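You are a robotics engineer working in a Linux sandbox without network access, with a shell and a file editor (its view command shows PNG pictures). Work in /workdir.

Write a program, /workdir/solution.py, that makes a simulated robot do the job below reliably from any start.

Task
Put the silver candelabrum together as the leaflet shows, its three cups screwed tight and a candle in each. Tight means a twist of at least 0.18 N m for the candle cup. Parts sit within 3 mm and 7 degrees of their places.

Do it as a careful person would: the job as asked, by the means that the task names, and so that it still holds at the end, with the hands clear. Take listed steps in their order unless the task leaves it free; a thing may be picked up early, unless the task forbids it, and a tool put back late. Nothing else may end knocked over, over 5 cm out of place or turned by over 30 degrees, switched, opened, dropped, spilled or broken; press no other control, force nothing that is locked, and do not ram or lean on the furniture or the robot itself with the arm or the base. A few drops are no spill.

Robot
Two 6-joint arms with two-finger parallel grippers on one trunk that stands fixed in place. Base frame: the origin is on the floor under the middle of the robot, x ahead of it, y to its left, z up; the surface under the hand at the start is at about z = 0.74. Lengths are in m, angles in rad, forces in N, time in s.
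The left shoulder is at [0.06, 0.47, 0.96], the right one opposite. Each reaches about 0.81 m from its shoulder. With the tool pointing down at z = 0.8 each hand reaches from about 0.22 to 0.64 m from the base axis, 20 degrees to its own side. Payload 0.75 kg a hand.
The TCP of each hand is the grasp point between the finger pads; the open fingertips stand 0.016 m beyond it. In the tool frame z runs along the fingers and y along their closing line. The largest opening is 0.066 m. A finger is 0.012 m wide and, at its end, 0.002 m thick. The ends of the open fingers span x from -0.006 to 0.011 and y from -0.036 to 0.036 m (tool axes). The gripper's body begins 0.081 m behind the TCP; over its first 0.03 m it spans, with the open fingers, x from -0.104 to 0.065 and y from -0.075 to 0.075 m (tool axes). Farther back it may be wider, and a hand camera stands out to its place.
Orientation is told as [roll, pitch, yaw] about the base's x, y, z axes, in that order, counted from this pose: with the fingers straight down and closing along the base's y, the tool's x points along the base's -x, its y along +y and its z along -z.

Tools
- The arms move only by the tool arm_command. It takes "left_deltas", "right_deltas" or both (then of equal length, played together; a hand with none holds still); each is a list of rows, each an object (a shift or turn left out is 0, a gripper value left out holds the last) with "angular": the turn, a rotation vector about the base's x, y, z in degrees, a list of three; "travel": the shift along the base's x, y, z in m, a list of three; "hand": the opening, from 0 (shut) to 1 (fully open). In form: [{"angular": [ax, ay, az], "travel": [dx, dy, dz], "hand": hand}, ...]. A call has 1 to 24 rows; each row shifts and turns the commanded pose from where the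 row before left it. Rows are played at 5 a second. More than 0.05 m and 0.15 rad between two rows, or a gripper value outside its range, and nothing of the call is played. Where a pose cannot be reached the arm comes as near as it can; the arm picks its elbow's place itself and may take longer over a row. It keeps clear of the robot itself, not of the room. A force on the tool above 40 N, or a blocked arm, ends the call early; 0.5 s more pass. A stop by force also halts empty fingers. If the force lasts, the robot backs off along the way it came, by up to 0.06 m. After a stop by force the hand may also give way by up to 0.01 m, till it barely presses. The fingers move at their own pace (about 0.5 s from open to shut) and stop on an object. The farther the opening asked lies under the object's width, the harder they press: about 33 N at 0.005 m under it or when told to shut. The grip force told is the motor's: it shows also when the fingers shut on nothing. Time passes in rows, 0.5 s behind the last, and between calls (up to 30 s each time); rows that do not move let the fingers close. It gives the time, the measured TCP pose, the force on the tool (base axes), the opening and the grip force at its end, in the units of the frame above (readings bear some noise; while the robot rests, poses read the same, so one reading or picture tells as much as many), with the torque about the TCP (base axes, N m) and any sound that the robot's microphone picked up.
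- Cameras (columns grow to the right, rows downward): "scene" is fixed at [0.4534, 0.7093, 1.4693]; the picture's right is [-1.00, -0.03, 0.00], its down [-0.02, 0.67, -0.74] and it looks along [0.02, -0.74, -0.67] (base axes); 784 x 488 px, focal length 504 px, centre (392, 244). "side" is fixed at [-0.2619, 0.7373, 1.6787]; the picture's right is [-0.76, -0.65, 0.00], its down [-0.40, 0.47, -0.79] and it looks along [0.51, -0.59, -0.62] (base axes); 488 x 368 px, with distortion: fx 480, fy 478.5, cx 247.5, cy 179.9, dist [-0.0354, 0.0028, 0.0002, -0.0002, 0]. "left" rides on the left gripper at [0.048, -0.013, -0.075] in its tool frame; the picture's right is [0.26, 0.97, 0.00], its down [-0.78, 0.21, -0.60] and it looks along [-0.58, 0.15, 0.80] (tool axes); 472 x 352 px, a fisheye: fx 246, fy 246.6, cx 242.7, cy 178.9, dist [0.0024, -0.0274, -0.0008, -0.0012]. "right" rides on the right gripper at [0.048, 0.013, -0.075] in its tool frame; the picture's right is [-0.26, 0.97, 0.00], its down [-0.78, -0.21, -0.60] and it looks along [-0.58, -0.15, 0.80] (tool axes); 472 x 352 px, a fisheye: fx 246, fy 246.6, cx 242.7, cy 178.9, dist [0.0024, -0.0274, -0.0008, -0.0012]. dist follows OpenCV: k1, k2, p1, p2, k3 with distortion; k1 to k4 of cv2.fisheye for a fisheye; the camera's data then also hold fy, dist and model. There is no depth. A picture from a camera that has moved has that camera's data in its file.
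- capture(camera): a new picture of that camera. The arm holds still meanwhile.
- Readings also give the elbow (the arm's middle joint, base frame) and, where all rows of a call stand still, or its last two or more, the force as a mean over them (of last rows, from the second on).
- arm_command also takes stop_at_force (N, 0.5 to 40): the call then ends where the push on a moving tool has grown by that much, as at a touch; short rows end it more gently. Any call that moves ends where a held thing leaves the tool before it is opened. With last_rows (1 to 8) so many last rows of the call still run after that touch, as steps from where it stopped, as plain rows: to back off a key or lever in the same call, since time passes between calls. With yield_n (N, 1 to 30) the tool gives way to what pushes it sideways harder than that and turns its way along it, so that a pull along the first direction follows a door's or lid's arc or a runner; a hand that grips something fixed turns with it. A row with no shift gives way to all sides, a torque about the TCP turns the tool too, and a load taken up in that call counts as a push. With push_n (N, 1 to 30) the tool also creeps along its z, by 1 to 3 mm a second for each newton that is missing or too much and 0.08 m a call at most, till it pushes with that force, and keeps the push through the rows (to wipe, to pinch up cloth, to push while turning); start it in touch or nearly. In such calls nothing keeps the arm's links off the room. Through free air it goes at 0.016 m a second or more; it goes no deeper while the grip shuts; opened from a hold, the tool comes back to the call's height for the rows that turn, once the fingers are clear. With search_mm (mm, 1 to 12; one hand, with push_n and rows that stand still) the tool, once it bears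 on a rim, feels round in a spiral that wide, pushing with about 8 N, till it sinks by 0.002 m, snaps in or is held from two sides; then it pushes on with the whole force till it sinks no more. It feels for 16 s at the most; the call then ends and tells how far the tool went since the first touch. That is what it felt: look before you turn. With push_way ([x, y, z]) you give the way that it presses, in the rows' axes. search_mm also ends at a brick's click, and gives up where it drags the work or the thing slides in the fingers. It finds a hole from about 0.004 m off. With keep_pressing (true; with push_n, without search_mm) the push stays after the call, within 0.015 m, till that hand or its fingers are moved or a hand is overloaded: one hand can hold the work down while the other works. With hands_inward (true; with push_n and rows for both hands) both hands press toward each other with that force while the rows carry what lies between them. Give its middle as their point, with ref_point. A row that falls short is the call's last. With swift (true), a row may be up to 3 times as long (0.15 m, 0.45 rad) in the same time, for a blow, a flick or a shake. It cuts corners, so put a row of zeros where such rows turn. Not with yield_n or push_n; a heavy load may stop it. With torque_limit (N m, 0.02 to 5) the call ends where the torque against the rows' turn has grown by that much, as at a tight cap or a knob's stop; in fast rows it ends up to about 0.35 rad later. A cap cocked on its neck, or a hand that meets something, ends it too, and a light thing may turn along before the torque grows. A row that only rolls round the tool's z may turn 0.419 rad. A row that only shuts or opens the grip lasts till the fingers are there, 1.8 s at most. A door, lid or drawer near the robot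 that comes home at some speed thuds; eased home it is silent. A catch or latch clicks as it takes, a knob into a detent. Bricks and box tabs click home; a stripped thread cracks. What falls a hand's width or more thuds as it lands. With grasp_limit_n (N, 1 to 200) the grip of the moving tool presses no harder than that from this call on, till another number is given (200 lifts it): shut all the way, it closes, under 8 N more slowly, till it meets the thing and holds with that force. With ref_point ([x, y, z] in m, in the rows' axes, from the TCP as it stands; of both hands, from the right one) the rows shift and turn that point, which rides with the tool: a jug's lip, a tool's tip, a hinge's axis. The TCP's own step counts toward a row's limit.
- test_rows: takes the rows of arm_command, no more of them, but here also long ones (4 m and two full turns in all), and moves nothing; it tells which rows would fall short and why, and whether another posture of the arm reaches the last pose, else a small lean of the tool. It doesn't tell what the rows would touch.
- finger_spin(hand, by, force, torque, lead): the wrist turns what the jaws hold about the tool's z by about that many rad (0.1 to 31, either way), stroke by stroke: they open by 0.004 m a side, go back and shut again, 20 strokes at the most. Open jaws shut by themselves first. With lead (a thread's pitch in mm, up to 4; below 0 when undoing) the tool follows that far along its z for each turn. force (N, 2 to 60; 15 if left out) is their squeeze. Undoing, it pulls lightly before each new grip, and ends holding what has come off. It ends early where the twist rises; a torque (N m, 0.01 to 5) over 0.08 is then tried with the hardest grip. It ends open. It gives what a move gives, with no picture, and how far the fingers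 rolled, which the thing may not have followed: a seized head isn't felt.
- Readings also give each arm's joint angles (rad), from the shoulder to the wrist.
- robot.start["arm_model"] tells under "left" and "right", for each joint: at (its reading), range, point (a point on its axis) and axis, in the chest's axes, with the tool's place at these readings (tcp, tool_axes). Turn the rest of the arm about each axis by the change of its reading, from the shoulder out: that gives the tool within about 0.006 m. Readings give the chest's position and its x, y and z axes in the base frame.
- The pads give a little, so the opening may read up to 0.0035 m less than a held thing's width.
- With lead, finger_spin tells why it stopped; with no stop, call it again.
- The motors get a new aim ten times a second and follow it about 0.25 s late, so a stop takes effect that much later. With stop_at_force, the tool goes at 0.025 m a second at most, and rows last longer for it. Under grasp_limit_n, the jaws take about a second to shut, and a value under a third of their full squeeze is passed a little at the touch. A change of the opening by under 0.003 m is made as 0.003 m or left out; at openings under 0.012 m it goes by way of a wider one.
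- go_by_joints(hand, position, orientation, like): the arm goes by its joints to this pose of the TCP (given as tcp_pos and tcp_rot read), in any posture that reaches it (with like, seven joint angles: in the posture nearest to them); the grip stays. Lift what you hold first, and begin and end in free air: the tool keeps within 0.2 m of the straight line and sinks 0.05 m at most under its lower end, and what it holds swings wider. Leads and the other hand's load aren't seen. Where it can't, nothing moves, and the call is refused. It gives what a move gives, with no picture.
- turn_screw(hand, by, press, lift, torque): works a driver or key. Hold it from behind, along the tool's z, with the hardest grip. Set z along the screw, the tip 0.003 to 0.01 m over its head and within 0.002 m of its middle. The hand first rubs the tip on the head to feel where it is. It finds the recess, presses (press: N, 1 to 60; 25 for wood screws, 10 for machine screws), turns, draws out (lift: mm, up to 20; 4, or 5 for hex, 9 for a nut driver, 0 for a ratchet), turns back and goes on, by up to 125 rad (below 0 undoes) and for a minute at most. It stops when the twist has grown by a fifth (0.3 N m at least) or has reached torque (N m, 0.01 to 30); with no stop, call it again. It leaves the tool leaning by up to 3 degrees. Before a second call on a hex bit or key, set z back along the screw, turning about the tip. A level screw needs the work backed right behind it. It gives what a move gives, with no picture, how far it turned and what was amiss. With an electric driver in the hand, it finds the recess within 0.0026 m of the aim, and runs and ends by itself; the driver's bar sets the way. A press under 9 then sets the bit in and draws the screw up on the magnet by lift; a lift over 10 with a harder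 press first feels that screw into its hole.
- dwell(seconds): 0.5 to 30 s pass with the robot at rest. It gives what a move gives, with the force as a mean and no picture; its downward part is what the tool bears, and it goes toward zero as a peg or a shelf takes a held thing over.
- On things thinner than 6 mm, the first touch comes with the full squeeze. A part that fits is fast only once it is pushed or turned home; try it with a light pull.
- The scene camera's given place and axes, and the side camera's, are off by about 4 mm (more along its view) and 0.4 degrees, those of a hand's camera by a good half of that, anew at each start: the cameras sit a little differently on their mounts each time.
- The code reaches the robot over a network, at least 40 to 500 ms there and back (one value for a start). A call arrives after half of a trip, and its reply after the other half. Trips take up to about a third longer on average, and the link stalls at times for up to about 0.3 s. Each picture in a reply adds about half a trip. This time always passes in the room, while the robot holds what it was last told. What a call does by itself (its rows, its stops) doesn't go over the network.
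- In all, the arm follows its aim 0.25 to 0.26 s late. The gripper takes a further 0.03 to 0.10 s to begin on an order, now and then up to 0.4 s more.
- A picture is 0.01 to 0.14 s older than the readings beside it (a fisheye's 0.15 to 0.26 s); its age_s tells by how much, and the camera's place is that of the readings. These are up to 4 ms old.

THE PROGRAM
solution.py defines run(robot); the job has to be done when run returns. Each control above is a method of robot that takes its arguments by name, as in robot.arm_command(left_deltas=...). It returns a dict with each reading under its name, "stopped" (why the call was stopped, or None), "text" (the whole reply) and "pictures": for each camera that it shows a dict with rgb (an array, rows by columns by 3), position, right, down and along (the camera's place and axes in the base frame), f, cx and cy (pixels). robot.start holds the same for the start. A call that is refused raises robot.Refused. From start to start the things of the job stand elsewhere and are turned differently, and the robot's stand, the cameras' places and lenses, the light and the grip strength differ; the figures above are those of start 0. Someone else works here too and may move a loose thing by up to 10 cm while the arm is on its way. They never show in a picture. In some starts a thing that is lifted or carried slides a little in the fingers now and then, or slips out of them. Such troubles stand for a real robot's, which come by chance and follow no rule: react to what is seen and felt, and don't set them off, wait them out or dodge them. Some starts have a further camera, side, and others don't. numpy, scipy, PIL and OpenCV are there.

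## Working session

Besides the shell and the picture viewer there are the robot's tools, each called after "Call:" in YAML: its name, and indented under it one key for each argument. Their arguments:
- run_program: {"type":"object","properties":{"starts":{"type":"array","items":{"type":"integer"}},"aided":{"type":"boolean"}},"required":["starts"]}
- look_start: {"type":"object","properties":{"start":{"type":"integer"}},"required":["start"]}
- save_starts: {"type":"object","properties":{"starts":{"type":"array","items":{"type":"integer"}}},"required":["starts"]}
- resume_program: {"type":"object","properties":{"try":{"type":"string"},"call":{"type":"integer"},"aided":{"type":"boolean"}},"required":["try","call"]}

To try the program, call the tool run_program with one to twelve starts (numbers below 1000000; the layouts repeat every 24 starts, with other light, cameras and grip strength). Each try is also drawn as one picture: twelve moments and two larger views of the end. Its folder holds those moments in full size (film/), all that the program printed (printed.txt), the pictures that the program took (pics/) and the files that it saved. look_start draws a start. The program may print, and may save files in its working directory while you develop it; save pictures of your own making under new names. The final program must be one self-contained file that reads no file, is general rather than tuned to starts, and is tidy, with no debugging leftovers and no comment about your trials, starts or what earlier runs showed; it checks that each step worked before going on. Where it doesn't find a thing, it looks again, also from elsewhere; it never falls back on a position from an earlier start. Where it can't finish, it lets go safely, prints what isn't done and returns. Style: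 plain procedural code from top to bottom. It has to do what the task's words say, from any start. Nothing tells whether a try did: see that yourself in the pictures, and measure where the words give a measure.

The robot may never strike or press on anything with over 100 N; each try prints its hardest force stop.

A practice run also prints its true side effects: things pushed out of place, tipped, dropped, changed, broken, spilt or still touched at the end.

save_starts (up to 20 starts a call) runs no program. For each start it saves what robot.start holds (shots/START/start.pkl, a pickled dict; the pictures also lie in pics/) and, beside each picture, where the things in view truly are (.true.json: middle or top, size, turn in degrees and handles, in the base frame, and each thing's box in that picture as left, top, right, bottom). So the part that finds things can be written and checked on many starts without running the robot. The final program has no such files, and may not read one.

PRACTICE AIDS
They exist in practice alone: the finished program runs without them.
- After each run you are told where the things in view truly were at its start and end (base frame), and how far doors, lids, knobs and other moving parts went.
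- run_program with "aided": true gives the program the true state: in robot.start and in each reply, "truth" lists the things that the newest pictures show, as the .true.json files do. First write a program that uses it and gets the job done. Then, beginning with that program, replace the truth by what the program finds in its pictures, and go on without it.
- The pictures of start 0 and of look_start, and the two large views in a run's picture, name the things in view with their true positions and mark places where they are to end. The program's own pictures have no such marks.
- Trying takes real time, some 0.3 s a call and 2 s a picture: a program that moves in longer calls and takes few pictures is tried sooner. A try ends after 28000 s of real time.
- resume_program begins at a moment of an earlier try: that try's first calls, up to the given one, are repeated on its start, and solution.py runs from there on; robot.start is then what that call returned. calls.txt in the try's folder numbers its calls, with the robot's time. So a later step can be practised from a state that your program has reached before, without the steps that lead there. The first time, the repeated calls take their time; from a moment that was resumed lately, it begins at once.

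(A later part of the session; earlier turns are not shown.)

Call:
run_program:
  starts: [78,80,111,89,118,72]

```text
start 78: the program ran to its end; ended at 1705 s after 901 calls; force stops 0; side effects: none; picture: runs/033_start78/film.png
truly, at the start (base frame, m): candelabrum foot middle [0.446, 0.085, 0.822], turned -56.0 degrees; reel collar middle [0.394, 0.547, 0.748], turned 27.0 degrees; fluted stem middle [0.33, 0.271, 0.764], turned -76.0 degrees; gilt knop middle [0.44, 0.256, 0.749], turned -129.0 degrees; silver branch middle [0.53, 0.404, 0.762], turned 89.0 degrees; plain riser middle [0.308, 0.397, 0.753], turned -127.0 degrees; drip pan middle [0.591, 0.024, 0.745], turned 140.0 degrees; gilt nozzle middle [0.307, 0.153, 0.751], turned -59.0 degrees; red candle middle [0.581, 0.148, 0.779], turned -153.0 degrees; drip pan middle [0.345, -0.34, 0.745], turned 72.0 degrees; gilt nozzle middle [0.475, -0.047, 0.751], turned 123.0 degrees; red candle middle [0.678, -0.202, 0.779], turned 166.0 degrees; drip pan middle [0.539, -0.353, 0.745], turned -42.0 degrees; gilt nozzle middle [0.431, -0.244, 0.751], turned -149.0 degrees; red candle middle [0.537, -0.061, 0.779], turned -156.0 degrees; candle cup middle [0.69, -0.254, 0.758], turned -176.0 degrees
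truly, at the end (base frame, m): candelabrum foot middle [0.354, -0.062, 0.822], turned -57.0 degrees; reel collar middle [0.354, -0.061, 0.774], turned 160.0 degrees; fluted stem middle [0.354, -0.061, 0.806], turned 71.0 degrees; gilt knop middle [0.354, -0.061, 0.839], turned 83.0 degrees; silver branch middle [0.354, -0.061, 0.856], turned 114.0 degrees; plain riser middle [0.354, -0.061, 0.879], turned 3.0 degrees; drip pan middle [0.314, 0.029, 0.875], turned 151.0 degrees; gilt nozzle middle [0.313, 0.03, 0.903], turned 17.0 degrees; red candle middle [0.313, 0.03, 0.924], turned -168.0 degrees; drip pan middle [0.354, -0.061, 0.897], turned -175.0 degrees; gilt nozzle middle [0.395, -0.153, 0.903], turned -58.0 degrees; red candle middle [0.353, -0.062, 0.946], turned -105.0 degrees; drip pan middle [0.395, -0.153, 0.875], turned 132.0 degrees; gilt nozzle middle [0.354, -0.062, 0.925], turned 121.0 degrees; red candle middle [0.395, -0.153, 0.924], turned 158.0 degrees; candle cup middle [0.395, -0.153, 0.89], turned 148.0 degrees
Mounted: collar on socket 0
Mounted: stem on socket 0
Mounted: knop on socket 0
Mounted: branch on socket 0
Mounted: riser on socket 0
Mounted: pan on socket 0
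Mounted: pan on socket 1
Mounted: pan on socket 2
Tight: cup on socket 0, twist read 0.30 N m
Mounted: cup on socket 0
Tight: cup on socket 1, twist read 0.43 N m
Mounted: cup on socket 1
Tight: cup on socket 2, twist read 0.43 N m
Mounted: cup on socket 2
Mounted: nozzle on socket 0
Mounted: nozzle on socket 1
Mounted: nozzle on socket 2
Mounted: candle on socket 0
Mounted: candle on socket 1
Mounted: candle on socket 2

start 80: the program ran to its end; ended at 1612 s after 913 calls; force stops 0; side effects: none; picture: runs/033_start80/film.png
truly, at the start (base frame, m): candelabrum foot middle [0.523, -0.034, 0.822], turned -7.0 degrees; reel collar middle [0.329, 0.209, 0.748], turned -93.0 degrees; fluted stem middle [0.453, 0.086, 0.764], turned -169.0 degrees; gilt knop middle [0.437, 0.374, 0.749], turned 61.0 degrees; silver branch middle [0.596, 0.34, 0.753], turned 136.0 degrees; plain riser middle [0.301, -0.044, 0.753], turned 85.0 degrees; drip pan middle [0.386, -0.076, 0.745], turned 155.0 degrees; gilt nozzle middle [0.693, -0.342, 0.751], turned 123.0 degrees; red candle middle [0.597, 0.083, 0.779], turned 107.0 degrees; drip pan middle [0.344, 0.049, 0.745], turned 68.0 degrees; gilt nozzle middle [0.528, -0.228, 0.751], turned -140.0 degrees; red candle middle [0.415, -0.144, 0.779], turned -40.0 degrees; drip pan middle [0.314, -0.249, 0.745], turned -160.0 degrees; gilt nozzle middle [0.37, -0.358, 0.751], turned -22.0 degrees; red candle middle [0.542, -0.328, 0.779], turned -118.0 degrees; candle cup middle [0.646, -0.222, 0.758], turned 62.0 degrees
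truly, at the end (base frame, m): candelabrum foot middle [0.365, -0.073, 0.822], turned -9.0 degrees; reel collar middle [0.366, -0.073, 0.774], turned 143.0 degrees; fluted stem middle [0.366, -0.073, 0.806], turned 129.0 degrees; gilt knop middle [0.366, -0.073, 0.839], turned -94.0 degrees; silver branch middle [0.366, -0.073, 0.856], turned 132.0 degrees; plain riser middle [0.365, -0.073, 0.879], turned 143.0 degrees; drip pan middle [0.433, -0.147, 0.875], turned 59.0 degrees; gilt nozzle middle [0.298, 0.001, 0.903], turned 108.0 degrees; red candle middle [0.298, 0.0, 0.924], turned 16.0 degrees; drip pan middle [0.299, 0.0, 0.875], turned -42.0 degrees; gilt nozzle middle [0.433, -0.147, 0.903], turned -5.0 degrees; red candle middle [0.365, -0.074, 0.946], turned -116.0 degrees; drip pan middle [0.365, -0.073, 0.897], turned 120.0 degrees; gilt nozzle middle [0.365, -0.073, 0.925], turned 113.0 degrees; red candle middle [0.434, -0.147, 0.924], turned 167.0 degrees; candle cup middle [0.298, 0.001, 0.89], turned -124.0 degrees
Mounted: collar on socket 0
Mounted: stem on socket 0
Mounted: knop on socket 0
Mounted: branch on socket 0
Mounted: riser on socket 0
Mounted: pan on socket 0
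Mounted: pan on socket 1
Mounted: pan on socket 2
Tight: cup on socket 0, twist read 0.33 N m
Mounted: cup on socket 0
Tight: cup on socket 1, twist read 0.39 N m
Mounted: cup on socket 1
Tight: cup on socket 2, twist read 0.33 N m
Mounted: cup on socket 2
Mounted: nozzle on socket 0
Mounted: nozzle on socket 1
Mounted: nozzle on socket 2
Mounted: candle on socket 0
Mounted: candle on socket 1
Mounted: candle on socket 2

start 111: the program ran to its end; ended at 2298 s after 1236 calls; force stops 0; side effects: none; picture: runs/033_start111/film.png
truly, at the start (base frame, m): candelabrum foot middle [0.453, -0.035, 0.822], turned 14.0 degrees; reel collar middle [0.462, 0.137, 0.748], turned 42.0 degrees; fluted stem middle [0.309, 0.371, 0.764], turned 85.0 degrees; gilt knop middle [0.535, 0.119, 0.749], turned -130.0 degrees; silver branch middle [0.623, 0.365, 0.753], turned 76.0 degrees; plain riser middle [0.399, 0.126, 0.753], turned -34.0 degrees; drip pan middle [0.318, -0.129, 0.745], turned 167.0 degrees; gilt nozzle middle [0.443, -0.206, 0.751], turned -89.0 degrees; red candle middle [0.494, -0.378, 0.779], turned -178.0 degrees; drip pan middle [0.437, -0.284, 0.745], turned 174.0 degrees; gilt nozzle middle [0.535, -0.148, 0.751], turned 88.0 degrees; red candle middle [0.658, 0.026, 0.779], turned -98.0 degrees; drip pan middle [0.654, -0.169, 0.745], turned -166.0 degrees; gilt nozzle middle [0.51, -0.286, 0.751], turned -125.0 degrees; red candle middle [0.607, -0.101, 0.779], turned 125.0 degrees; candle cup middle [0.586, 0.021, 0.758], turned 26.0 degrees
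truly, at the end (base frame, m): candelabrum foot middle [0.365, -0.082, 0.822], turned 7.0 degrees; reel collar middle [0.364, -0.082, 0.774], turned 65.0 degrees; fluted stem middle [0.365, -0.081, 0.806], turned -175.0 degrees; gilt knop middle [0.364, -0.082, 0.839], turned -136.0 degrees; silver branch middle [0.365, -0.082, 0.856], turned 152.0 degrees; plain riser middle [0.365, -0.081, 0.879], turned 6.0 degrees; drip pan middle [0.278, -0.034, 0.875], turned -95.0 degrees; gilt nozzle middle [0.364, -0.081, 0.925], turned -18.0 degrees; red candle middle [0.364, -0.082, 0.946], turned 123.0 degrees; drip pan middle [0.365, -0.081, 0.897], turned -68.0 degrees; gilt nozzle middle [0.453, -0.129, 0.903], turned 17.0 degrees; red candle middle [0.276, -0.034, 0.924], turned -81.0 degrees; drip pan middle [0.452, -0.13, 0.875], turned -98.0 degrees; gilt nozzle middle [0.276, -0.034, 0.903], turned -92.0 degrees; red candle middle [0.453, -0.129, 0.924], turned 154.0 degrees; candle cup middle [0.277, -0.034, 0.89], turned 145.0 degrees
Mounted: collar on socket 0
Mounted: stem on socket 0
Mounted: knop on socket 0
Mounted: branch on socket 0
Mounted: riser on socket 0
Mounted: pan on socket 0
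Mounted: pan on socket 1
Mounted: pan on socket 2
Tight: cup on socket 0, twist read 0.31 N m
Mounted: cup on socket 0
Tight: cup on socket 1, twist read 0.40 N m
Mounted: cup on socket 1
Starting over: stopped in row 6 (left hand): the held thing left the tool; the commanded pose is now the measured one
Starting over: stopped in row 7 (left hand): the held thing left the tool; the commanded pose is now the measured one
Tight: cup on socket 2, twist read 0.33 N m
Mounted: cup on socket 2
Mounted: nozzle on socket 0
Mounted: nozzle on socket 1
Mounted: nozzle on socket 2
Starting over: the place for the candle isn't where it was
Mounted: candle on socket 0
Mounted: candle on socket 1
Starting over: the place for the candle isn't where it was
Mounted: candle on socket 2

start 89: the program ran to its end; ended at 1693 s after 947 calls; force stops 0; side effects: none; picture: runs/033_start89/film.png
truly, at the start (base frame, m): candelabrum foot middle [0.403, -0.215, 0.822], turned -7.0 degrees; reel collar middle [0.435, -0.016, 0.748], turned -167.0 degrees; fluted stem middle [0.52, -0.1, 0.764], turned 42.0 degrees; gilt knop middle [0.532, 0.043, 0.749], turned 57.0 degrees; silver branch middle [0.546, 0.296, 0.753], turned -115.0 degrees; plain riser middle [0.377, 0.138, 0.753], turned 53.0 degrees; drip pan middle [0.32, -0.512, 0.745], turned -168.0 degrees; gilt nozzle middle [0.328, 0.004, 0.751], turned -72.0 degrees; red candle middle [0.286, -0.27, 0.779], turned -4.0 degrees; drip pan middle [0.523, -0.257, 0.745], turned 26.0 degrees; gilt nozzle middle [0.618, 0.036, 0.751], turned 77.0 degrees; red candle middle [0.592, -0.104, 0.779], turned 80.0 degrees; drip pan middle [0.422, -0.486, 0.745], turned -125.0 degrees; gilt nozzle middle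 [0.758, -0.299, 0.751], turned -176.0 degrees; red candle middle [0.55, -0.18, 0.779], turned -135.0 degrees; candle cup middle [0.294, -0.37, 0.758], turned -31.0 degrees
truly, at the end (base frame, m): candelabrum foot middle [0.376, -0.1, 0.822], turned -16.0 degrees; reel collar middle [0.376, -0.1, 0.774], turned -139.0 degrees; fluted stem middle [0.376, -0.1, 0.806], turned -143.0 degrees; gilt knop middle [0.376, -0.1, 0.839], turned 8.0 degrees; silver branch middle [0.377, -0.1, 0.856], turned 158.0 degrees; plain riser middle [0.377, -0.1, 0.879], turned 132.0 degrees; drip pan middle [0.47, -0.138, 0.875], turned 141.0 degrees; gilt nozzle middle [0.376, -0.101, 0.925], turned 81.0 degrees; red candle middle [0.284, -0.063, 0.924], turned -68.0 degrees; drip pan middle [0.285, -0.063, 0.875], turned -151.0 degrees; gilt nozzle middle [0.284, -0.063, 0.903], turned 2.0 degrees; red candle middle [0.47, -0.137, 0.924], turned 78.0 degrees; drip pan middle [0.377, -0.101, 0.897], turned 107.0 degrees; gilt nozzle middle [0.47, -0.138, 0.903], turned -97.0 degrees; red candle middle [0.377, -0.101, 0.946], turned -121.0 degrees; candle cup middle [0.284, -0.063, 0.89], turned 152.0 degrees
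Mounted: collar on socket 0
Starting over: stopped in row 4 (right hand): the held thing left the tool; the commanded pose is now the measured one
Mounted: stem on socket 0
Mounted: knop on socket 0
Mounted: branch on socket 0
Mounted: riser on socket 0
Mounted: pan on socket 0
Mounted: pan on socket 1
Mounted: pan on socket 2
Tight: cup on socket 0, twist read 0.32 N m
Mounted: cup on socket 0
Tight: cup on socket 1, twist read 0.36 N m
Mounted: cup on socket 1
Tight: cup on socket 2, twist read 0.40 N m
Mounted: cup on socket 2
Mounted: nozzle on socket 0
Mounted: nozzle on socket 1
Mounted: nozzle on socket 2
Mounted: candle on socket 0
Mounted: candle on socket 1
Mounted: candle on socket 2

start 118: the program ran to its end; ended at 1871 s after 979 calls; force stops 0; side effects: none; picture: runs/033_start118/film.png
truly, at the start (base frame, m): candelabrum foot middle [0.426, 0.196, 0.822], turned -7.0 degrees; reel collar middle [0.274, 0.128, 0.748], turned 134.0 degrees; fluted stem middle [0.682, 0.228, 0.764], turned 86.0 degrees; gilt knop middle [0.453, 0.36, 0.749], turned -162.0 degrees; silver branch middle [0.505, 0.109, 0.753], turned 88.0 degrees; plain riser middle [0.484, 0.085, 0.753], turned 31.0 degrees; drip pan middle [0.455, -0.122, 0.745], turned -67.0 degrees; gilt nozzle middle [0.618, -0.053, 0.751], turned -89.0 degrees; red candle middle [0.437, 0.057, 0.779], turned 171.0 degrees; drip pan middle [0.359, -0.193, 0.745], turned 135.0 degrees; gilt nozzle middle [0.616, 0.028, 0.751], turned -105.0 degrees; red candle middle [0.521, -0.033, 0.779], turned -86.0 degrees; drip pan middle [0.335, -0.284, 0.745], turned -179.0 degrees; gilt nozzle middle [0.527, -0.086, 0.751], turned 86.0 degrees; red candle middle [0.749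, -0.269, 0.779], turned -28.0 degrees; candle cup middle [0.369, -0.031, 0.758], turned -111.0 degrees
truly, at the end (base frame, m): candelabrum foot middle [0.355, -0.052, 0.822], turned -7.0 degrees; reel collar middle [0.355, -0.051, 0.774], turned -165.0 degrees; fluted stem middle [0.355, -0.051, 0.806], turned 23.0 degrees; gilt knop middle [0.355, -0.052, 0.839], turned 18.0 degrees; silver branch middle [0.355, -0.051, 0.856], turned -73.0 degrees; plain riser middle [0.355, -0.051, 0.879], turned 28.0 degrees; drip pan middle [0.354, -0.051, 0.897], turned 157.0 degrees; gilt nozzle middle [0.355, -0.051, 0.925], turned -48.0 degrees; red candle middle [0.383, -0.148, 0.924], turned 7.0 degrees; drip pan middle [0.384, -0.147, 0.875], turned -63.0 degrees; gilt nozzle middle [0.326, 0.045, 0.903], turned -180.0 degrees; red candle middle [0.326, 0.045, 0.924], turned -132.0 degrees; drip pan middle [0.326, 0.045, 0.875], turned 87.0 degrees; gilt nozzle middle [0.383, -0.147, 0.903], turned -2.0 degrees; red candle middle [0.356, -0.051, 0.946], turned -42.0 degrees; candle cup middle [0.384, -0.147, 0.89], turned 31.0 degrees
Mounted: collar on socket 0
Mounted: stem on socket 0
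Mounted: knop on socket 0
Mounted: branch on socket 0
Mounted: riser on socket 0
Mounted: pan on socket 0
Mounted: pan on socket 1
Mounted: pan on socket 2
Tight: cup on socket 0, twist read 0.33 N m
Mounted: cup on socket 0
Tight: cup on socket 1, twist read 0.37 N m
Mounted: cup on socket 1
Tight: cup on socket 2, twist read 0.46 N m
Mounted: cup on socket 2
Mounted: nozzle on socket 0
Mounted: nozzle on socket 1
Mounted: nozzle on socket 2
Mounted: candle on socket 0
Mounted: candle on socket 1
Mounted: candle on socket 2

start 72: the program ran to its end; ended at 2564 s after 1397 calls; force stops 0; side effects: none; picture: runs/033_start72/film.png
truly, at the start (base frame, m): candelabrum foot middle [0.458, -0.026, 0.822], turned 48.0 degrees; reel collar middle [0.467, 0.201, 0.748], turned -30.0 degrees; fluted stem middle [0.399, 0.108, 0.764], turned -119.0 degrees; gilt knop middle [0.617, 0.115, 0.749], turned 125.0 degrees; silver branch middle [0.533, 0.323, 0.753], turned 5.0 degrees; plain riser middle [0.542, 0.123, 0.753], turned 148.0 degrees; drip pan middle [0.298, -0.101, 0.745], turned 4.0 degrees; gilt nozzle middle [0.32, 0.015, 0.751], turned 147.0 degrees; red candle middle [0.528, -0.302, 0.779], turned -95.0 degrees; drip pan middle [0.331, -0.269, 0.745], turned -71.0 degrees; gilt nozzle middle [0.471, -0.214, 0.751], turned -25.0 degrees; red candle middle [0.452, -0.359, 0.779], turned 4.0 degrees; drip pan middle [0.35, -0.384, 0.745], turned -87.0 degrees; gilt nozzle middle [0.498, -0.408, 0.751], turned 83.0 degrees; red candle middle [0.615, -0.005, 0.779], turned -133.0 degrees; candle cup middle [0.629, -0.116, 0.758], turned 174.0 degrees
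truly, at the end (base frame, m): candelabrum foot middle [0.372, -0.085, 0.822], turned 57.0 degrees; reel collar middle [0.372, -0.085, 0.774], turned -104.0 degrees; fluted stem middle [0.372, -0.085, 0.806], turned -64.0 degrees; gilt knop middle [0.372, -0.085, 0.839], turned 108.0 degrees; silver branch middle [0.372, -0.086, 0.856], turned -34.0 degrees; plain riser middle [0.372, -0.086, 0.879], turned 88.0 degrees; drip pan middle [0.289, -0.031, 0.875], turned -26.0 degrees; gilt nozzle middle [0.372, -0.086, 0.925], turned 160.0 degrees; red candle middle [0.372, -0.087, 0.946], turned -4.0 degrees; drip pan middle [0.373, -0.086, 0.897], turned -150.0 degrees; gilt nozzle middle [0.455, -0.141, 0.903], turned 20.0 degrees; red candle middle [0.455, -0.141, 0.924], turned -86.0 degrees; drip pan middle [0.456, -0.141, 0.875], turned 76.0 degrees; gilt nozzle middle [0.288, -0.03, 0.903], turned -8.0 degrees; red candle middle [0.288, -0.03, 0.924], turned -118.0 degrees; candle cup middle [0.456, -0.141, 0.89], turned 82.0 degrees
Mounted: collar on socket 0
Mounted: stem on socket 0
Mounted: knop on socket 0
Starting over: the fingers cover the branch's bore
Starting over: the fingers cover the branch's bore
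Starting over: the fingers didn't get the branch
Mounted: branch on socket 0
Mounted: riser on socket 0
Mounted: pan on socket 0
Mounted: pan on socket 1
Mounted: pan on socket 2
Tight: cup on socket 0, twist read 0.30 N m
Mounted: cup on socket 0
Tight: cup on socket 1, twist read 0.37 N m
Mounted: cup on socket 1
Starting over: the place for the cup isn't where it was
Tight: cup on socket 2, twist read 0.42 N m
Mounted: cup on socket 2
Mounted: nozzle on socket 0
Mounted: nozzle on socket 1
Mounted: nozzle on socket 2
Mounted: candle on socket 0
Mounted: candle on socket 1
Starting over: the place for the candle isn't where it was
Mounted: candle on socket 2
```

```bash
cd /workdir && cp solution.py dev/clean_033.py && python3 - <<'EOF'
import cv2,glob,numpy as np
im=cv2.imread('runs/033_start78/film.png'); print(im.shape); print(sorted(glob.glob('runs/033_start78/film/*')))
EOF
```

```text
(1000, 1280, 3)
['runs/033_start78/film/00_0s.png', 'runs/033_start78/film/01_46s.png', 'runs/033_start78/film/02_99s.png', 'runs/033_start78/film/03_172s.png', 'runs/033_start78/film/04_252s.png', 'runs/033_start78/film/05_430s.png', 'runs/033_start78/film/06_591s.png', 'runs/033_start78/film/07_901s.png', 'runs/033_start78/film/08_1053s.png', 'runs/033_start78/film/09_1234s.png', 'runs/033_start78/film/10_1520s.png', 'runs/033_start78/film/11_1705s.png']
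```

View /workdir/runs/033_start72/film.png

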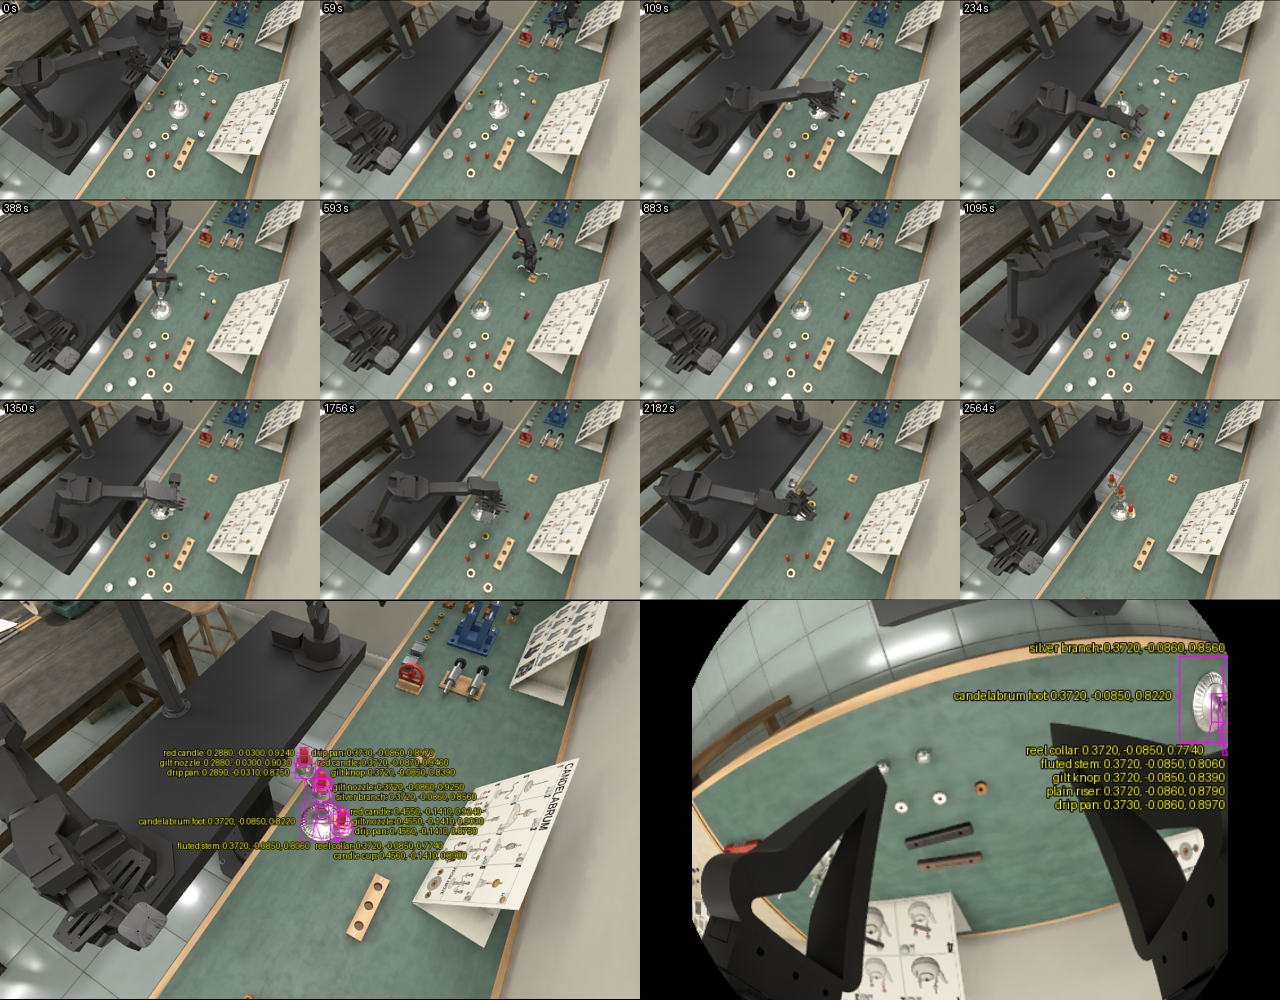

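```bash
cd /workdir && cmp solution.py dev/clean_033.py && echo same && wc -l solution.py && ls runs | tail -12
```

```text
same
2194 solution.py
032_start77
032_start82
032_start85
032_start87
032_start93
032_start94
033_start111
033_start118
033_start72
033_start78
033_start80
033_start89
```

Call:
run_program:
  starts: [105,97,98,100,110,116]

```text
start 105: the program ran to its end; ended at 1957 s after 1124 calls; force stops 0; side effects: none; picture: runs/034_start105/film.png
truly, at the start (base frame, m): candelabrum foot middle [0.335, -0.169, 0.822], turned -11.0 degrees; reel collar middle [0.322, 0.359, 0.748], turned 144.0 degrees; fluted stem middle [0.356, 0.291, 0.764], turned -178.0 degrees; gilt knop middle [0.488, 0.149, 0.749], turned 62.0 degrees; silver branch middle [0.511, 0.423, 0.753], turned 153.0 degrees; plain riser middle [0.552, 0.241, 0.753], turned -69.0 degrees; drip pan middle [0.321, -0.33, 0.745], turned 173.0 degrees; gilt nozzle middle [0.459, -0.025, 0.751], turned 25.0 degrees; red candle middle [0.457, -0.275, 0.779], turned -109.0 degrees; drip pan middle [0.325, 0.171, 0.745], turned 40.0 degrees; gilt nozzle middle [0.384, -0.002, 0.751], turned 57.0 degrees; red candle middle [0.549, -0.016, 0.779], turned 132.0 degrees; drip pan middle [0.588, -0.32, 0.745], turned 113.0 degrees; gilt nozzle middle [0.656, -0.229, 0.751], turned 91.0 degrees; red candle middle [0.593, 0.145, 0.779], turned 178.0 degrees; candle cup middle [0.591, 0.063, 0.758], turned 171.0 degrees
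truly, at the end (base frame, m): candelabrum foot middle [0.364, -0.104, 0.822], turned -20.0 degrees; reel collar middle [0.364, -0.104, 0.774], turned -144.0 degrees; fluted stem middle [0.364, -0.104, 0.806], turned -99.0 degrees; gilt knop middle [0.363, -0.104, 0.839], turned 79.0 degrees; silver branch middle [0.364, -0.104, 0.856], turned 141.0 degrees; plain riser middle [0.364, -0.105, 0.879], turned 180.0 degrees; drip pan middle [0.442, -0.167, 0.875], turned -13.0 degrees; gilt nozzle middle [0.441, -0.167, 0.903], turned -6.0 degrees; red candle middle [0.364, -0.105, 0.946], turned 175.0 degrees; drip pan middle [0.287, -0.041, 0.875], turned -102.0 degrees; gilt nozzle middle [0.286, -0.041, 0.903], turned 84.0 degrees; red candle middle [0.441, -0.167, 0.924], turned 176.0 degrees; drip pan middle [0.364, -0.104, 0.897], turned 40.0 degrees; gilt nozzle middle [0.364, -0.104, 0.925], turned 76.0 degrees; red candle middle [0.286, -0.041, 0.924], turned 150.0 degrees; candle cup middle [0.364, -0.104, 0.912], turned -92.0 degrees
Starting over: the nozzle isn't where it was
Mounted: collar on socket 0
Mounted: stem on socket 0
Mounted: knop on socket 0
Mounted: branch on socket 0
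Mounted: riser on socket 0
Mounted: pan on socket 0
Mounted: pan on socket 1
Mounted: pan on socket 2
Tight: cup on socket 0, twist read 0.30 N m
Mounted: cup on socket 0
Tight: cup on socket 1, twist read 0.34 N m
Mounted: cup on socket 1
Starting over: the cup isn't on its thread
Mounted: cup on socket 2
Tight: cup on socket 2, twist read 0.38 N m
Mounted: nozzle on socket 0
Mounted: nozzle on socket 1
Mounted: nozzle on socket 2
Mounted: candle on socket 0
Mounted: candle on socket 1
Mounted: candle on socket 2

start 97: the program ran to its end; ended at 2075 s after 1104 calls; force stops 0; side effects: none; picture: runs/034_start97/film.png
truly, at the start (base frame, m): candelabrum foot middle [0.502, 0.232, 0.822], turned 96.0 degrees; reel collar middle [0.526, 0.356, 0.748], turned 86.0 degrees; fluted stem middle [0.342, 0.415, 0.764], turned -21.0 degrees; gilt knop middle [0.445, 0.375, 0.749], turned 27.0 degrees; silver branch middle [0.566, 0.329, 0.753], turned 98.0 degrees; plain riser middle [0.383, 0.166, 0.753], turned -152.0 degrees; drip pan middle [0.415, -0.071, 0.745], turned 73.0 degrees; gilt nozzle middle [0.372, 0.317, 0.751], turned -159.0 degrees; red candle middle [0.267, -0.236, 0.779], turned 90.0 degrees; drip pan middle [0.268, -0.168, 0.745], turned -149.0 degrees; gilt nozzle middle [0.527, -0.202, 0.751], turned -163.0 degrees; red candle middle [0.287, 0.086, 0.779], turned -108.0 degrees; drip pan middle [0.431, 0.059, 0.745], turned 63.0 degrees; gilt nozzle middle [0.389, -0.153, 0.751], turned 101.0 degrees; red candle middle [0.388, -0.206, 0.779], turned 14.0 degrees; candle cup middle [0.276, 0.2, 0.758], turned 146.0 degrees
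truly, at the end (base frame, m): candelabrum foot middle [0.355, -0.049, 0.822], turned 96.0 degrees; reel collar middle [0.355, -0.049, 0.774], turned -4.0 degrees; fluted stem middle [0.355, -0.048, 0.806], turned 94.0 degrees; gilt knop middle [0.355, -0.049, 0.839], turned -134.0 degrees; silver branch middle [0.355, -0.048, 0.856], turned -98.0 degrees; plain riser middle [0.355, -0.048, 0.879], turned -66.0 degrees; drip pan middle [0.355, -0.048, 0.897], turned -26.0 degrees; gilt nozzle middle [0.369, 0.051, 0.903], turned 37.0 degrees; red candle middle [0.369, 0.051, 0.924], turned -29.0 degrees; drip pan middle [0.368, 0.05, 0.875], turned 56.0 degrees; gilt nozzle middle [0.355, -0.048, 0.925], turned -27.0 degrees; red candle middle [0.341, -0.148, 0.924], turned -49.0 degrees; drip pan middle [0.342, -0.147, 0.875], turned 164.0 degrees; gilt nozzle middle [0.341, -0.148, 0.903], turned 116.0 degrees; red candle middle [0.355, -0.049, 0.946], turned -116.0 degrees; candle cup middle [0.368, 0.051, 0.89], turned -141.0 degrees
Mounted: collar on socket 0
Mounted: stem on socket 0
Mounted: knop on socket 0
Mounted: branch on socket 0
Mounted: riser on socket 0
Mounted: pan on socket 0
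Mounted: pan on socket 1
Mounted: pan on socket 2
Tight: cup on socket 0, twist read 0.30 N m
Mounted: cup on socket 0
Tight: cup on socket 1, twist read 0.34 N m
Mounted: cup on socket 1
Tight: cup on socket 2, twist read 0.51 N m
Mounted: cup on socket 2
Starting over: the nozzle isn't where it was
Mounted: nozzle on socket 0
Mounted: nozzle on socket 1
Mounted: nozzle on socket 2
Mounted: candle on socket 0
Mounted: candle on socket 1
Mounted: candle on socket 2

start 98: the program ran to its end; ended at 1858 s after 1006 calls; force stops 0; side effects: none; picture: runs/034_start98/film.png
truly, at the start (base frame, m): candelabrum foot middle [0.551, 0.002, 0.822], turned -67.0 degrees; reel collar middle [0.316, 0.016, 0.748], turned -160.0 degrees; fluted stem middle [0.348, 0.206, 0.764], turned 148.0 degrees; gilt knop middle [0.661, 0.122, 0.749], turned -152.0 degrees; silver branch middle [0.487, 0.28, 0.754], turned 107.0 degrees; plain riser middle [0.461, -0.188, 0.753], turned -177.0 degrees; drip pan middle [0.385, -0.51, 0.745], turned -38.0 degrees; gilt nozzle middle [0.41, 0.042, 0.751], turned -35.0 degrees; red candle middle [0.691, -0.402, 0.779], turned -111.0 degrees; drip pan middle [0.477, -0.472, 0.745], turned 143.0 degrees; gilt nozzle middle [0.703, -0.301, 0.751], turned 70.0 degrees; red candle middle [0.405, -0.396, 0.779], turned 91.0 degrees; drip pan middle [0.356, -0.13, 0.745], turned 163.0 degrees; gilt nozzle middle [0.334, -0.349, 0.751], turned 159.0 degrees; red candle middle [0.38, -0.261, 0.779], turned -71.0 degrees; candle cup middle [0.53, -0.146, 0.758], turned 168.0 degrees
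truly, at the end (base frame, m): candelabrum foot middle [0.366, -0.06, 0.822], turned -92.0 degrees; reel collar middle [0.366, -0.061, 0.774], turned -135.0 degrees; fluted stem middle [0.366, -0.061, 0.806], turned -135.0 degrees; gilt knop middle [0.366, -0.061, 0.839], turned 124.0 degrees; silver branch middle [0.366, -0.061, 0.856], turned -28.0 degrees; plain riser middle [0.366, -0.061, 0.879], turned 78.0 degrees; drip pan middle [0.454, -0.107, 0.875], turned -77.0 degrees; gilt nozzle middle [0.365, -0.061, 0.925], turned -86.0 degrees; red candle middle [0.456, -0.107, 0.924], turned -4.0 degrees; drip pan middle [0.367, -0.06, 0.897], turned 46.0 degrees; gilt nozzle middle [0.455, -0.107, 0.903], turned 165.0 degrees; red candle middle [0.365, -0.061, 0.946], turned 16.0 degrees; drip pan middle [0.278, -0.014, 0.875], turned -103.0 degrees; gilt nozzle middle [0.278, -0.014, 0.903], turned -26.0 degrees; red candle middle [0.278, -0.014, 0.924], turned -161.0 degrees; candle cup middle [0.278, -0.014, 0.89], turned -35.0 degrees
Mounted: collar on socket 0
Mounted: stem on socket 0
Mounted: knop on socket 0
Starting over: the fingers cover the branch's bore
Mounted: branch on socket 0
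Mounted: riser on socket 0
Mounted: pan on socket 0
Mounted: pan on socket 1
Mounted: pan on socket 2
Tight: cup on socket 0, twist read 0.30 N m
Mounted: cup on socket 0
Tight: cup on socket 1, twist read 0.43 N m
Mounted: cup on socket 1
Tight: cup on socket 2, twist read 0.46 N m
Mounted: cup on socket 2
Mounted: nozzle on socket 0
Mounted: nozzle on socket 1
Mounted: nozzle on socket 2
Mounted: candle on socket 0
Mounted: candle on socket 1
Mounted: candle on socket 2

start 100: the program ran to its end; ended at 2547 s after 1151 calls; force stops 1, the hardest at 40 N; side effects: none; picture: runs/034_start100/film.png
truly, at the start (base frame, m): candelabrum foot middle [0.504, 0.018, 0.822], turned 175.0 degrees; reel collar middle [0.648, 0.166, 0.748], turned 100.0 degrees; fluted stem middle [0.527, 0.436, 0.764], turned 163.0 degrees; gilt knop middle [0.302, 0.153, 0.749], turned 149.0 degrees; silver branch middle [0.49, 0.276, 0.753], turned 26.0 degrees; plain riser middle [0.307, 0.426, 0.753], turned -65.0 degrees; drip pan middle [0.293, -0.177, 0.745], turned -73.0 degrees; gilt nozzle middle [0.483, -0.245, 0.751], turned 82.0 degrees; red candle middle [0.512, -0.118, 0.779], turned -7.0 degrees; drip pan middle [0.384, 0.045, 0.745], turned 17.0 degrees; gilt nozzle middle [0.653, -0.367, 0.751], turned 76.0 degrees; red candle middle [0.335, -0.077, 0.779], turned -170.0 degrees; drip pan middle [0.318, -0.271, 0.745], turned 58.0 degrees; gilt nozzle middle [0.461, -0.138, 0.751], turned -92.0 degrees; red candle middle [0.419, -0.193, 0.779], turned -72.0 degrees; candle cup middle [0.416, -0.329, 0.758], turned 71.0 degrees
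truly, at the end (base frame, m): candelabrum foot middle [0.375, -0.069, 0.822], turned -166.0 degrees; reel collar middle [0.375, -0.069, 0.774], turned 56.0 degrees; fluted stem middle [0.376, -0.069, 0.806], turned -140.0 degrees; gilt knop middle [0.375, -0.069, 0.839], turned -93.0 degrees; silver branch middle [0.376, -0.069, 0.856], turned -42.0 degrees; plain riser middle [0.375, -0.069, 0.879], turned 126.0 degrees; drip pan middle [0.301, -0.003, 0.875], turned -108.0 degrees; gilt nozzle middle [0.45, -0.136, 0.903], turned -128.0 degrees; red candle middle [0.45, -0.136, 0.924], turned -22.0 degrees; drip pan middle [0.45, -0.135, 0.875], turned 151.0 degrees; gilt nozzle middle [0.302, -0.003, 0.903], turned 150.0 degrees; red candle middle [0.376, -0.068, 0.946], turned -80.0 degrees; drip pan middle [0.375, -0.069, 0.897], turned -35.0 degrees; gilt nozzle middle [0.376, -0.068, 0.925], turned -112.0 degrees; red candle middle [0.302, -0.003, 0.924], turned 48.0 degrees; candle cup middle [0.375, -0.069, 0.912], turned 155.0 degrees
Starting over: the nozzle isn't where it was
Mounted: collar on socket 0
Mounted: stem on socket 0
Mounted: knop on socket 0
Mounted: branch on socket 0
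Mounted: riser on socket 0
Mounted: pan on socket 0
Mounted: pan on socket 1
Mounted: pan on socket 2
Tight: cup on socket 0, twist read 0.31 N m
Mounted: cup on socket 0
Tight: cup on socket 1, twist read 0.40 N m
Mounted: cup on socket 1
Starting over: stopped in row 13 (left hand): the force on the tool passed its limit at 40 N (the readings are from after the stop); the commanded pose is now the measured one
Tight: cup on socket 2, twist read 0.41 N m
Mounted: cup on socket 2
Mounted: nozzle on socket 0
Mounted: nozzle on socket 1
Mounted: nozzle on socket 2
Mounted: candle on socket 0
Mounted: candle on socket 1
Mounted: candle on socket 2

start 110: the program ran to its end; ended at 1650 s after 916 calls; force stops 0; side effects: none; picture: runs/034_start110/film.png
truly, at the start (base frame, m): candelabrum foot middle [0.537, 0.074, 0.822], turned -61.0 degrees; reel collar middle [0.358, 0.371, 0.748], turned -51.0 degrees; fluted stem middle [0.375, 0.23, 0.764], turned -34.0 degrees; gilt knop middle [0.455, 0.296, 0.749], turned 15.0 degrees; silver branch middle [0.602, 0.355, 0.753], turned 91.0 degrees; plain riser middle [0.31, 0.43, 0.753], turned 109.0 degrees; drip pan middle [0.36, 0.002, 0.745], turned 26.0 degrees; gilt nozzle middle [0.461, 0.225, 0.751], turned -114.0 degrees; red candle middle [0.603, -0.296, 0.779], turned -104.0 degrees; drip pan middle [0.356, -0.333, 0.745], turned 141.0 degrees; gilt nozzle middle [0.467, -0.186, 0.751], turned -30.0 degrees; red candle middle [0.54, -0.059, 0.779], turned -178.0 degrees; drip pan middle [0.346, -0.171, 0.745], turned -61.0 degrees; gilt nozzle middle [0.709, -0.221, 0.751], turned -156.0 degrees; red candle middle [0.579, 0.24, 0.779], turned -63.0 degrees; candle cup middle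 [0.301, 0.234, 0.758], turned -155.0 degrees
truly, at the end (base frame, m): candelabrum foot middle [0.368, -0.057, 0.822], turned -79.0 degrees; reel collar middle [0.368, -0.056, 0.774], turned 68.0 degrees; fluted stem middle [0.368, -0.056, 0.806], turned -156.0 degrees; gilt knop middle [0.368, -0.056, 0.839], turned 88.0 degrees; silver branch middle [0.368, -0.056, 0.856], turned -100.0 degrees; plain riser middle [0.368, -0.056, 0.879], turned -129.0 degrees; drip pan middle [0.385, 0.043, 0.875], turned -10.0 degrees; gilt nozzle middle [0.385, 0.043, 0.903], turned 125.0 degrees; red candle middle [0.35, -0.155, 0.924], turned -134.0 degrees; drip pan middle [0.368, -0.056, 0.897], turned -69.0 degrees; gilt nozzle middle [0.35, -0.155, 0.903], turned -45.0 degrees; red candle middle [0.369, -0.057, 0.946], turned 108.0 degrees; drip pan middle [0.351, -0.154, 0.875], turned -78.0 degrees; gilt nozzle middle [0.368, -0.057, 0.925], turned -67.0 degrees; red candle middle [0.384, 0.043, 0.924], turned -65.0 degrees; candle cup middle [0.385, 0.042, 0.89], turned -92.0 degrees
Mounted: collar on socket 0
Mounted: stem on socket 0
Mounted: knop on socket 0
Mounted: branch on socket 0
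Mounted: riser on socket 0
Mounted: pan on socket 0
Mounted: pan on socket 1
Mounted: pan on socket 2
Tight: cup on socket 0, twist read 0.30 N m
Mounted: cup on socket 0
Tight: cup on socket 1, twist read 0.47 N m
Mounted: cup on socket 1
Tight: cup on socket 2, twist read 0.42 N m
Mounted: cup on socket 2
Mounted: nozzle on socket 0
Mounted: nozzle on socket 1
Mounted: nozzle on socket 2
Mounted: candle on socket 0
Mounted: candle on socket 1
Mounted: candle on socket 2

start 116: the program ran to its end; ended at 2129 s after 978 calls; force stops 0; side effects: none; picture: runs/034_start116/film.png
truly, at the start (base frame, m): candelabrum foot middle [0.456, 0.029, 0.822], turned -85.0 degrees; reel collar middle [0.606, 0.125, 0.748], turned 87.0 degrees; fluted stem middle [0.31, 0.123, 0.764], turned 74.0 degrees; gilt knop middle [0.327, 0.227, 0.749], turned 38.0 degrees; silver branch middle [0.617, 0.258, 0.753], turned 49.0 degrees; plain riser middle [0.443, 0.346, 0.753], turned 58.0 degrees; drip pan middle [0.593, -0.401, 0.745], turned 27.0 degrees; gilt nozzle middle [0.595, -0.031, 0.751], turned 45.0 degrees; red candle middle [0.37, -0.346, 0.779], turned -133.0 degrees; drip pan middle [0.385, -0.164, 0.745], turned 77.0 degrees; gilt nozzle middle [0.357, -0.414, 0.751], turned -127.0 degrees; red candle middle [0.356, -0.054, 0.779], turned 136.0 degrees; drip pan middle [0.477, -0.331, 0.745], turned 82.0 degrees; gilt nozzle middle [0.718, -0.337, 0.751], turned 28.0 degrees; red candle middle [0.511, -0.152, 0.779], turned 114.0 degrees; candle cup middle [0.508, -0.099, 0.758], turned -50.0 degrees
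truly, at the end (base frame, m): candelabrum foot middle [0.362, -0.056, 0.822], turned -85.0 degrees; reel collar middle [0.362, -0.056, 0.774], turned 69.0 degrees; fluted stem middle [0.362, -0.056, 0.806], turned 8.0 degrees; gilt knop middle [0.362, -0.056, 0.839], turned 172.0 degrees; silver branch middle [0.362, -0.056, 0.856], turned -31.0 degrees; plain riser middle [0.362, -0.056, 0.879], turned 167.0 degrees; drip pan middle [0.447, -0.108, 0.875], turned 146.0 degrees; gilt nozzle middle [0.361, -0.056, 0.925], turned 88.0 degrees; red candle middle [0.361, -0.055, 0.946], turned 138.0 degrees; drip pan middle [0.276, -0.004, 0.875], turned -166.0 degrees; gilt nozzle middle [0.276, -0.004, 0.903], turned -171.0 degrees; red candle middle [0.276, -0.004, 0.924], turned 75.0 degrees; drip pan middle [0.361, -0.056, 0.897], turned -33.0 degrees; gilt nozzle middle [0.447, -0.108, 0.903], turned 87.0 degrees; red candle middle [0.448, -0.108, 0.924], turned 115.0 degrees; candle cup middle [0.447, -0.108, 0.89], turned 75.0 degrees
Mounted: collar on socket 0
Mounted: stem on socket 0
Mounted: knop on socket 0
Mounted: branch on socket 0
Mounted: riser on socket 0
Mounted: pan on socket 0
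Mounted: pan on socket 1
Mounted: pan on socket 2
Tight: cup on socket 0, twist read 0.32 N m
Mounted: cup on socket 0
Tight: cup on socket 1, twist read 0.49 N m
Mounted: cup on socket 1
Tight: cup on socket 2, twist read 0.37 N m
Mounted: cup on socket 2
Starting over: the nozzle isn't where it was
Mounted: nozzle on socket 0
Mounted: nozzle on socket 1
Mounted: nozzle on socket 2
Mounted: candle on socket 0
Mounted: candle on socket 1
Mounted: candle on socket 2
```

```bash
cd /workdir && ls runs/034_start100 runs/034_start100/film && cat runs/034_start100/printed.txt | head -30 && ls runs/033_start111 && head -c 1500 runs/034_start100/calls.txt
```

```text
runs/034_start100:
calls.txt
film
film.png
pics
printed.txt
solution.py

runs/034_start100/film:
00_0s.png
01_59s.png
02_120s.png
03_225s.png
04_356s.png
05_568s.png
06_940s.png
07_1166s.png
08_1435s.png
09_1771s.png
10_2180s.png
11_2547s.png
Starting over: the nozzle isn't where it was
Mounted: collar on socket 0
Mounted: stem on socket 0
Mounted: knop on socket 0
Mounted: branch on socket 0
Mounted: riser on socket 0
Mounted: pan on socket 0
Mounted: pan on socket 1
Mounted: pan on socket 2
Tight: cup on socket 0, twist read 0.31 N m
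Mounted: cup on socket 0
Tight: cup on socket 1, twist read 0.40 N m
Mounted: cup on socket 1
Starting over: stopped in row 13 (left hand): the force on the tool passed its limit at 40 N (the readings are from after the stop); the commanded pose is now the measured one
Tight: cup on socket 2, twist read 0.41 N m
Mounted: cup on socket 2
Mounted: nozzle on socket 0
Mounted: nozzle on socket 1
Mounted: nozzle on socket 2
Mounted: candle on socket 0
Mounted: candle on socket 1
Mounted: candle on socket 2
calls.txt
film
film.png
pics
printed.txt
solution.py
1 1.0 s go_by_joints
2 2.2 s go_by_joints
3 3.5 s arm_command
4 5.9 s arm_command
5 10.6 s arm_command
6 11.9 s arm_command
7 14.3 s arm_command
8 18.9 s arm_command
9 22.7 s arm_command
10 23.2 s capture
11 27.2 s arm_command
12 27.7 s capture
13 31.7 s arm_command
14 32.2 s capture
15 35.6 s arm_command
16 36.1 s capture
17 39.1 s arm_command
18 39.6 s capture
19 42.8 s arm_command
20 43.3 s capture
21 46.9 s arm_command
22 47.4 s capture
23 53.4 s arm_command
24 55.0 s arm_command
25 55.5 s capture
26 58.9 s arm_command
27 59.4 s capture
28 62.8 s arm_command
29 63.3 s capture
30 67.1 s arm_command
31 67.6 s capture
32 72.8 s arm_command
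33 73.3 s capture
34 76.5 s arm_command
35 77.0 s capture
36 80.8 s arm_command
37 81.3 s capture
38 83.9 s arm_command
39 84.4 s capture
40 88.2 s arm_command
41 88.7 s capture
42 91.5 s arm_command
43 95.3 s arm_command
44 95.8 s capture
45 99.8 s arm_command
46 100.3 s capture
47 104.3 s arm_command
48 104.8 s capture
49 108.2 s arm_command
50 108.7 s capture
51 111.8 s arm_command
52 112.2 s capture
53 115.5 s arm_command
54 115.9 s capture
55 119.5 s arm_command
56 120.0 s capture
57 126.1 s arm_command
58 127.7 s arm_command
59 128.2 s capture
60 131.6 s arm_command
61 132.1 s capture
62 135.5 s arm_command
63 136.0 s capture
64 139.8 s arm_command
65 140.3 s capture
66 145.5 s arm_command
67 146.0 s capture
68 149.2 s arm_command
69 149.7 s capture
70 153.5 s arm_command
71 154.0 s capture
72 156.7 s arm_command
73 157.2 s capture
7
```

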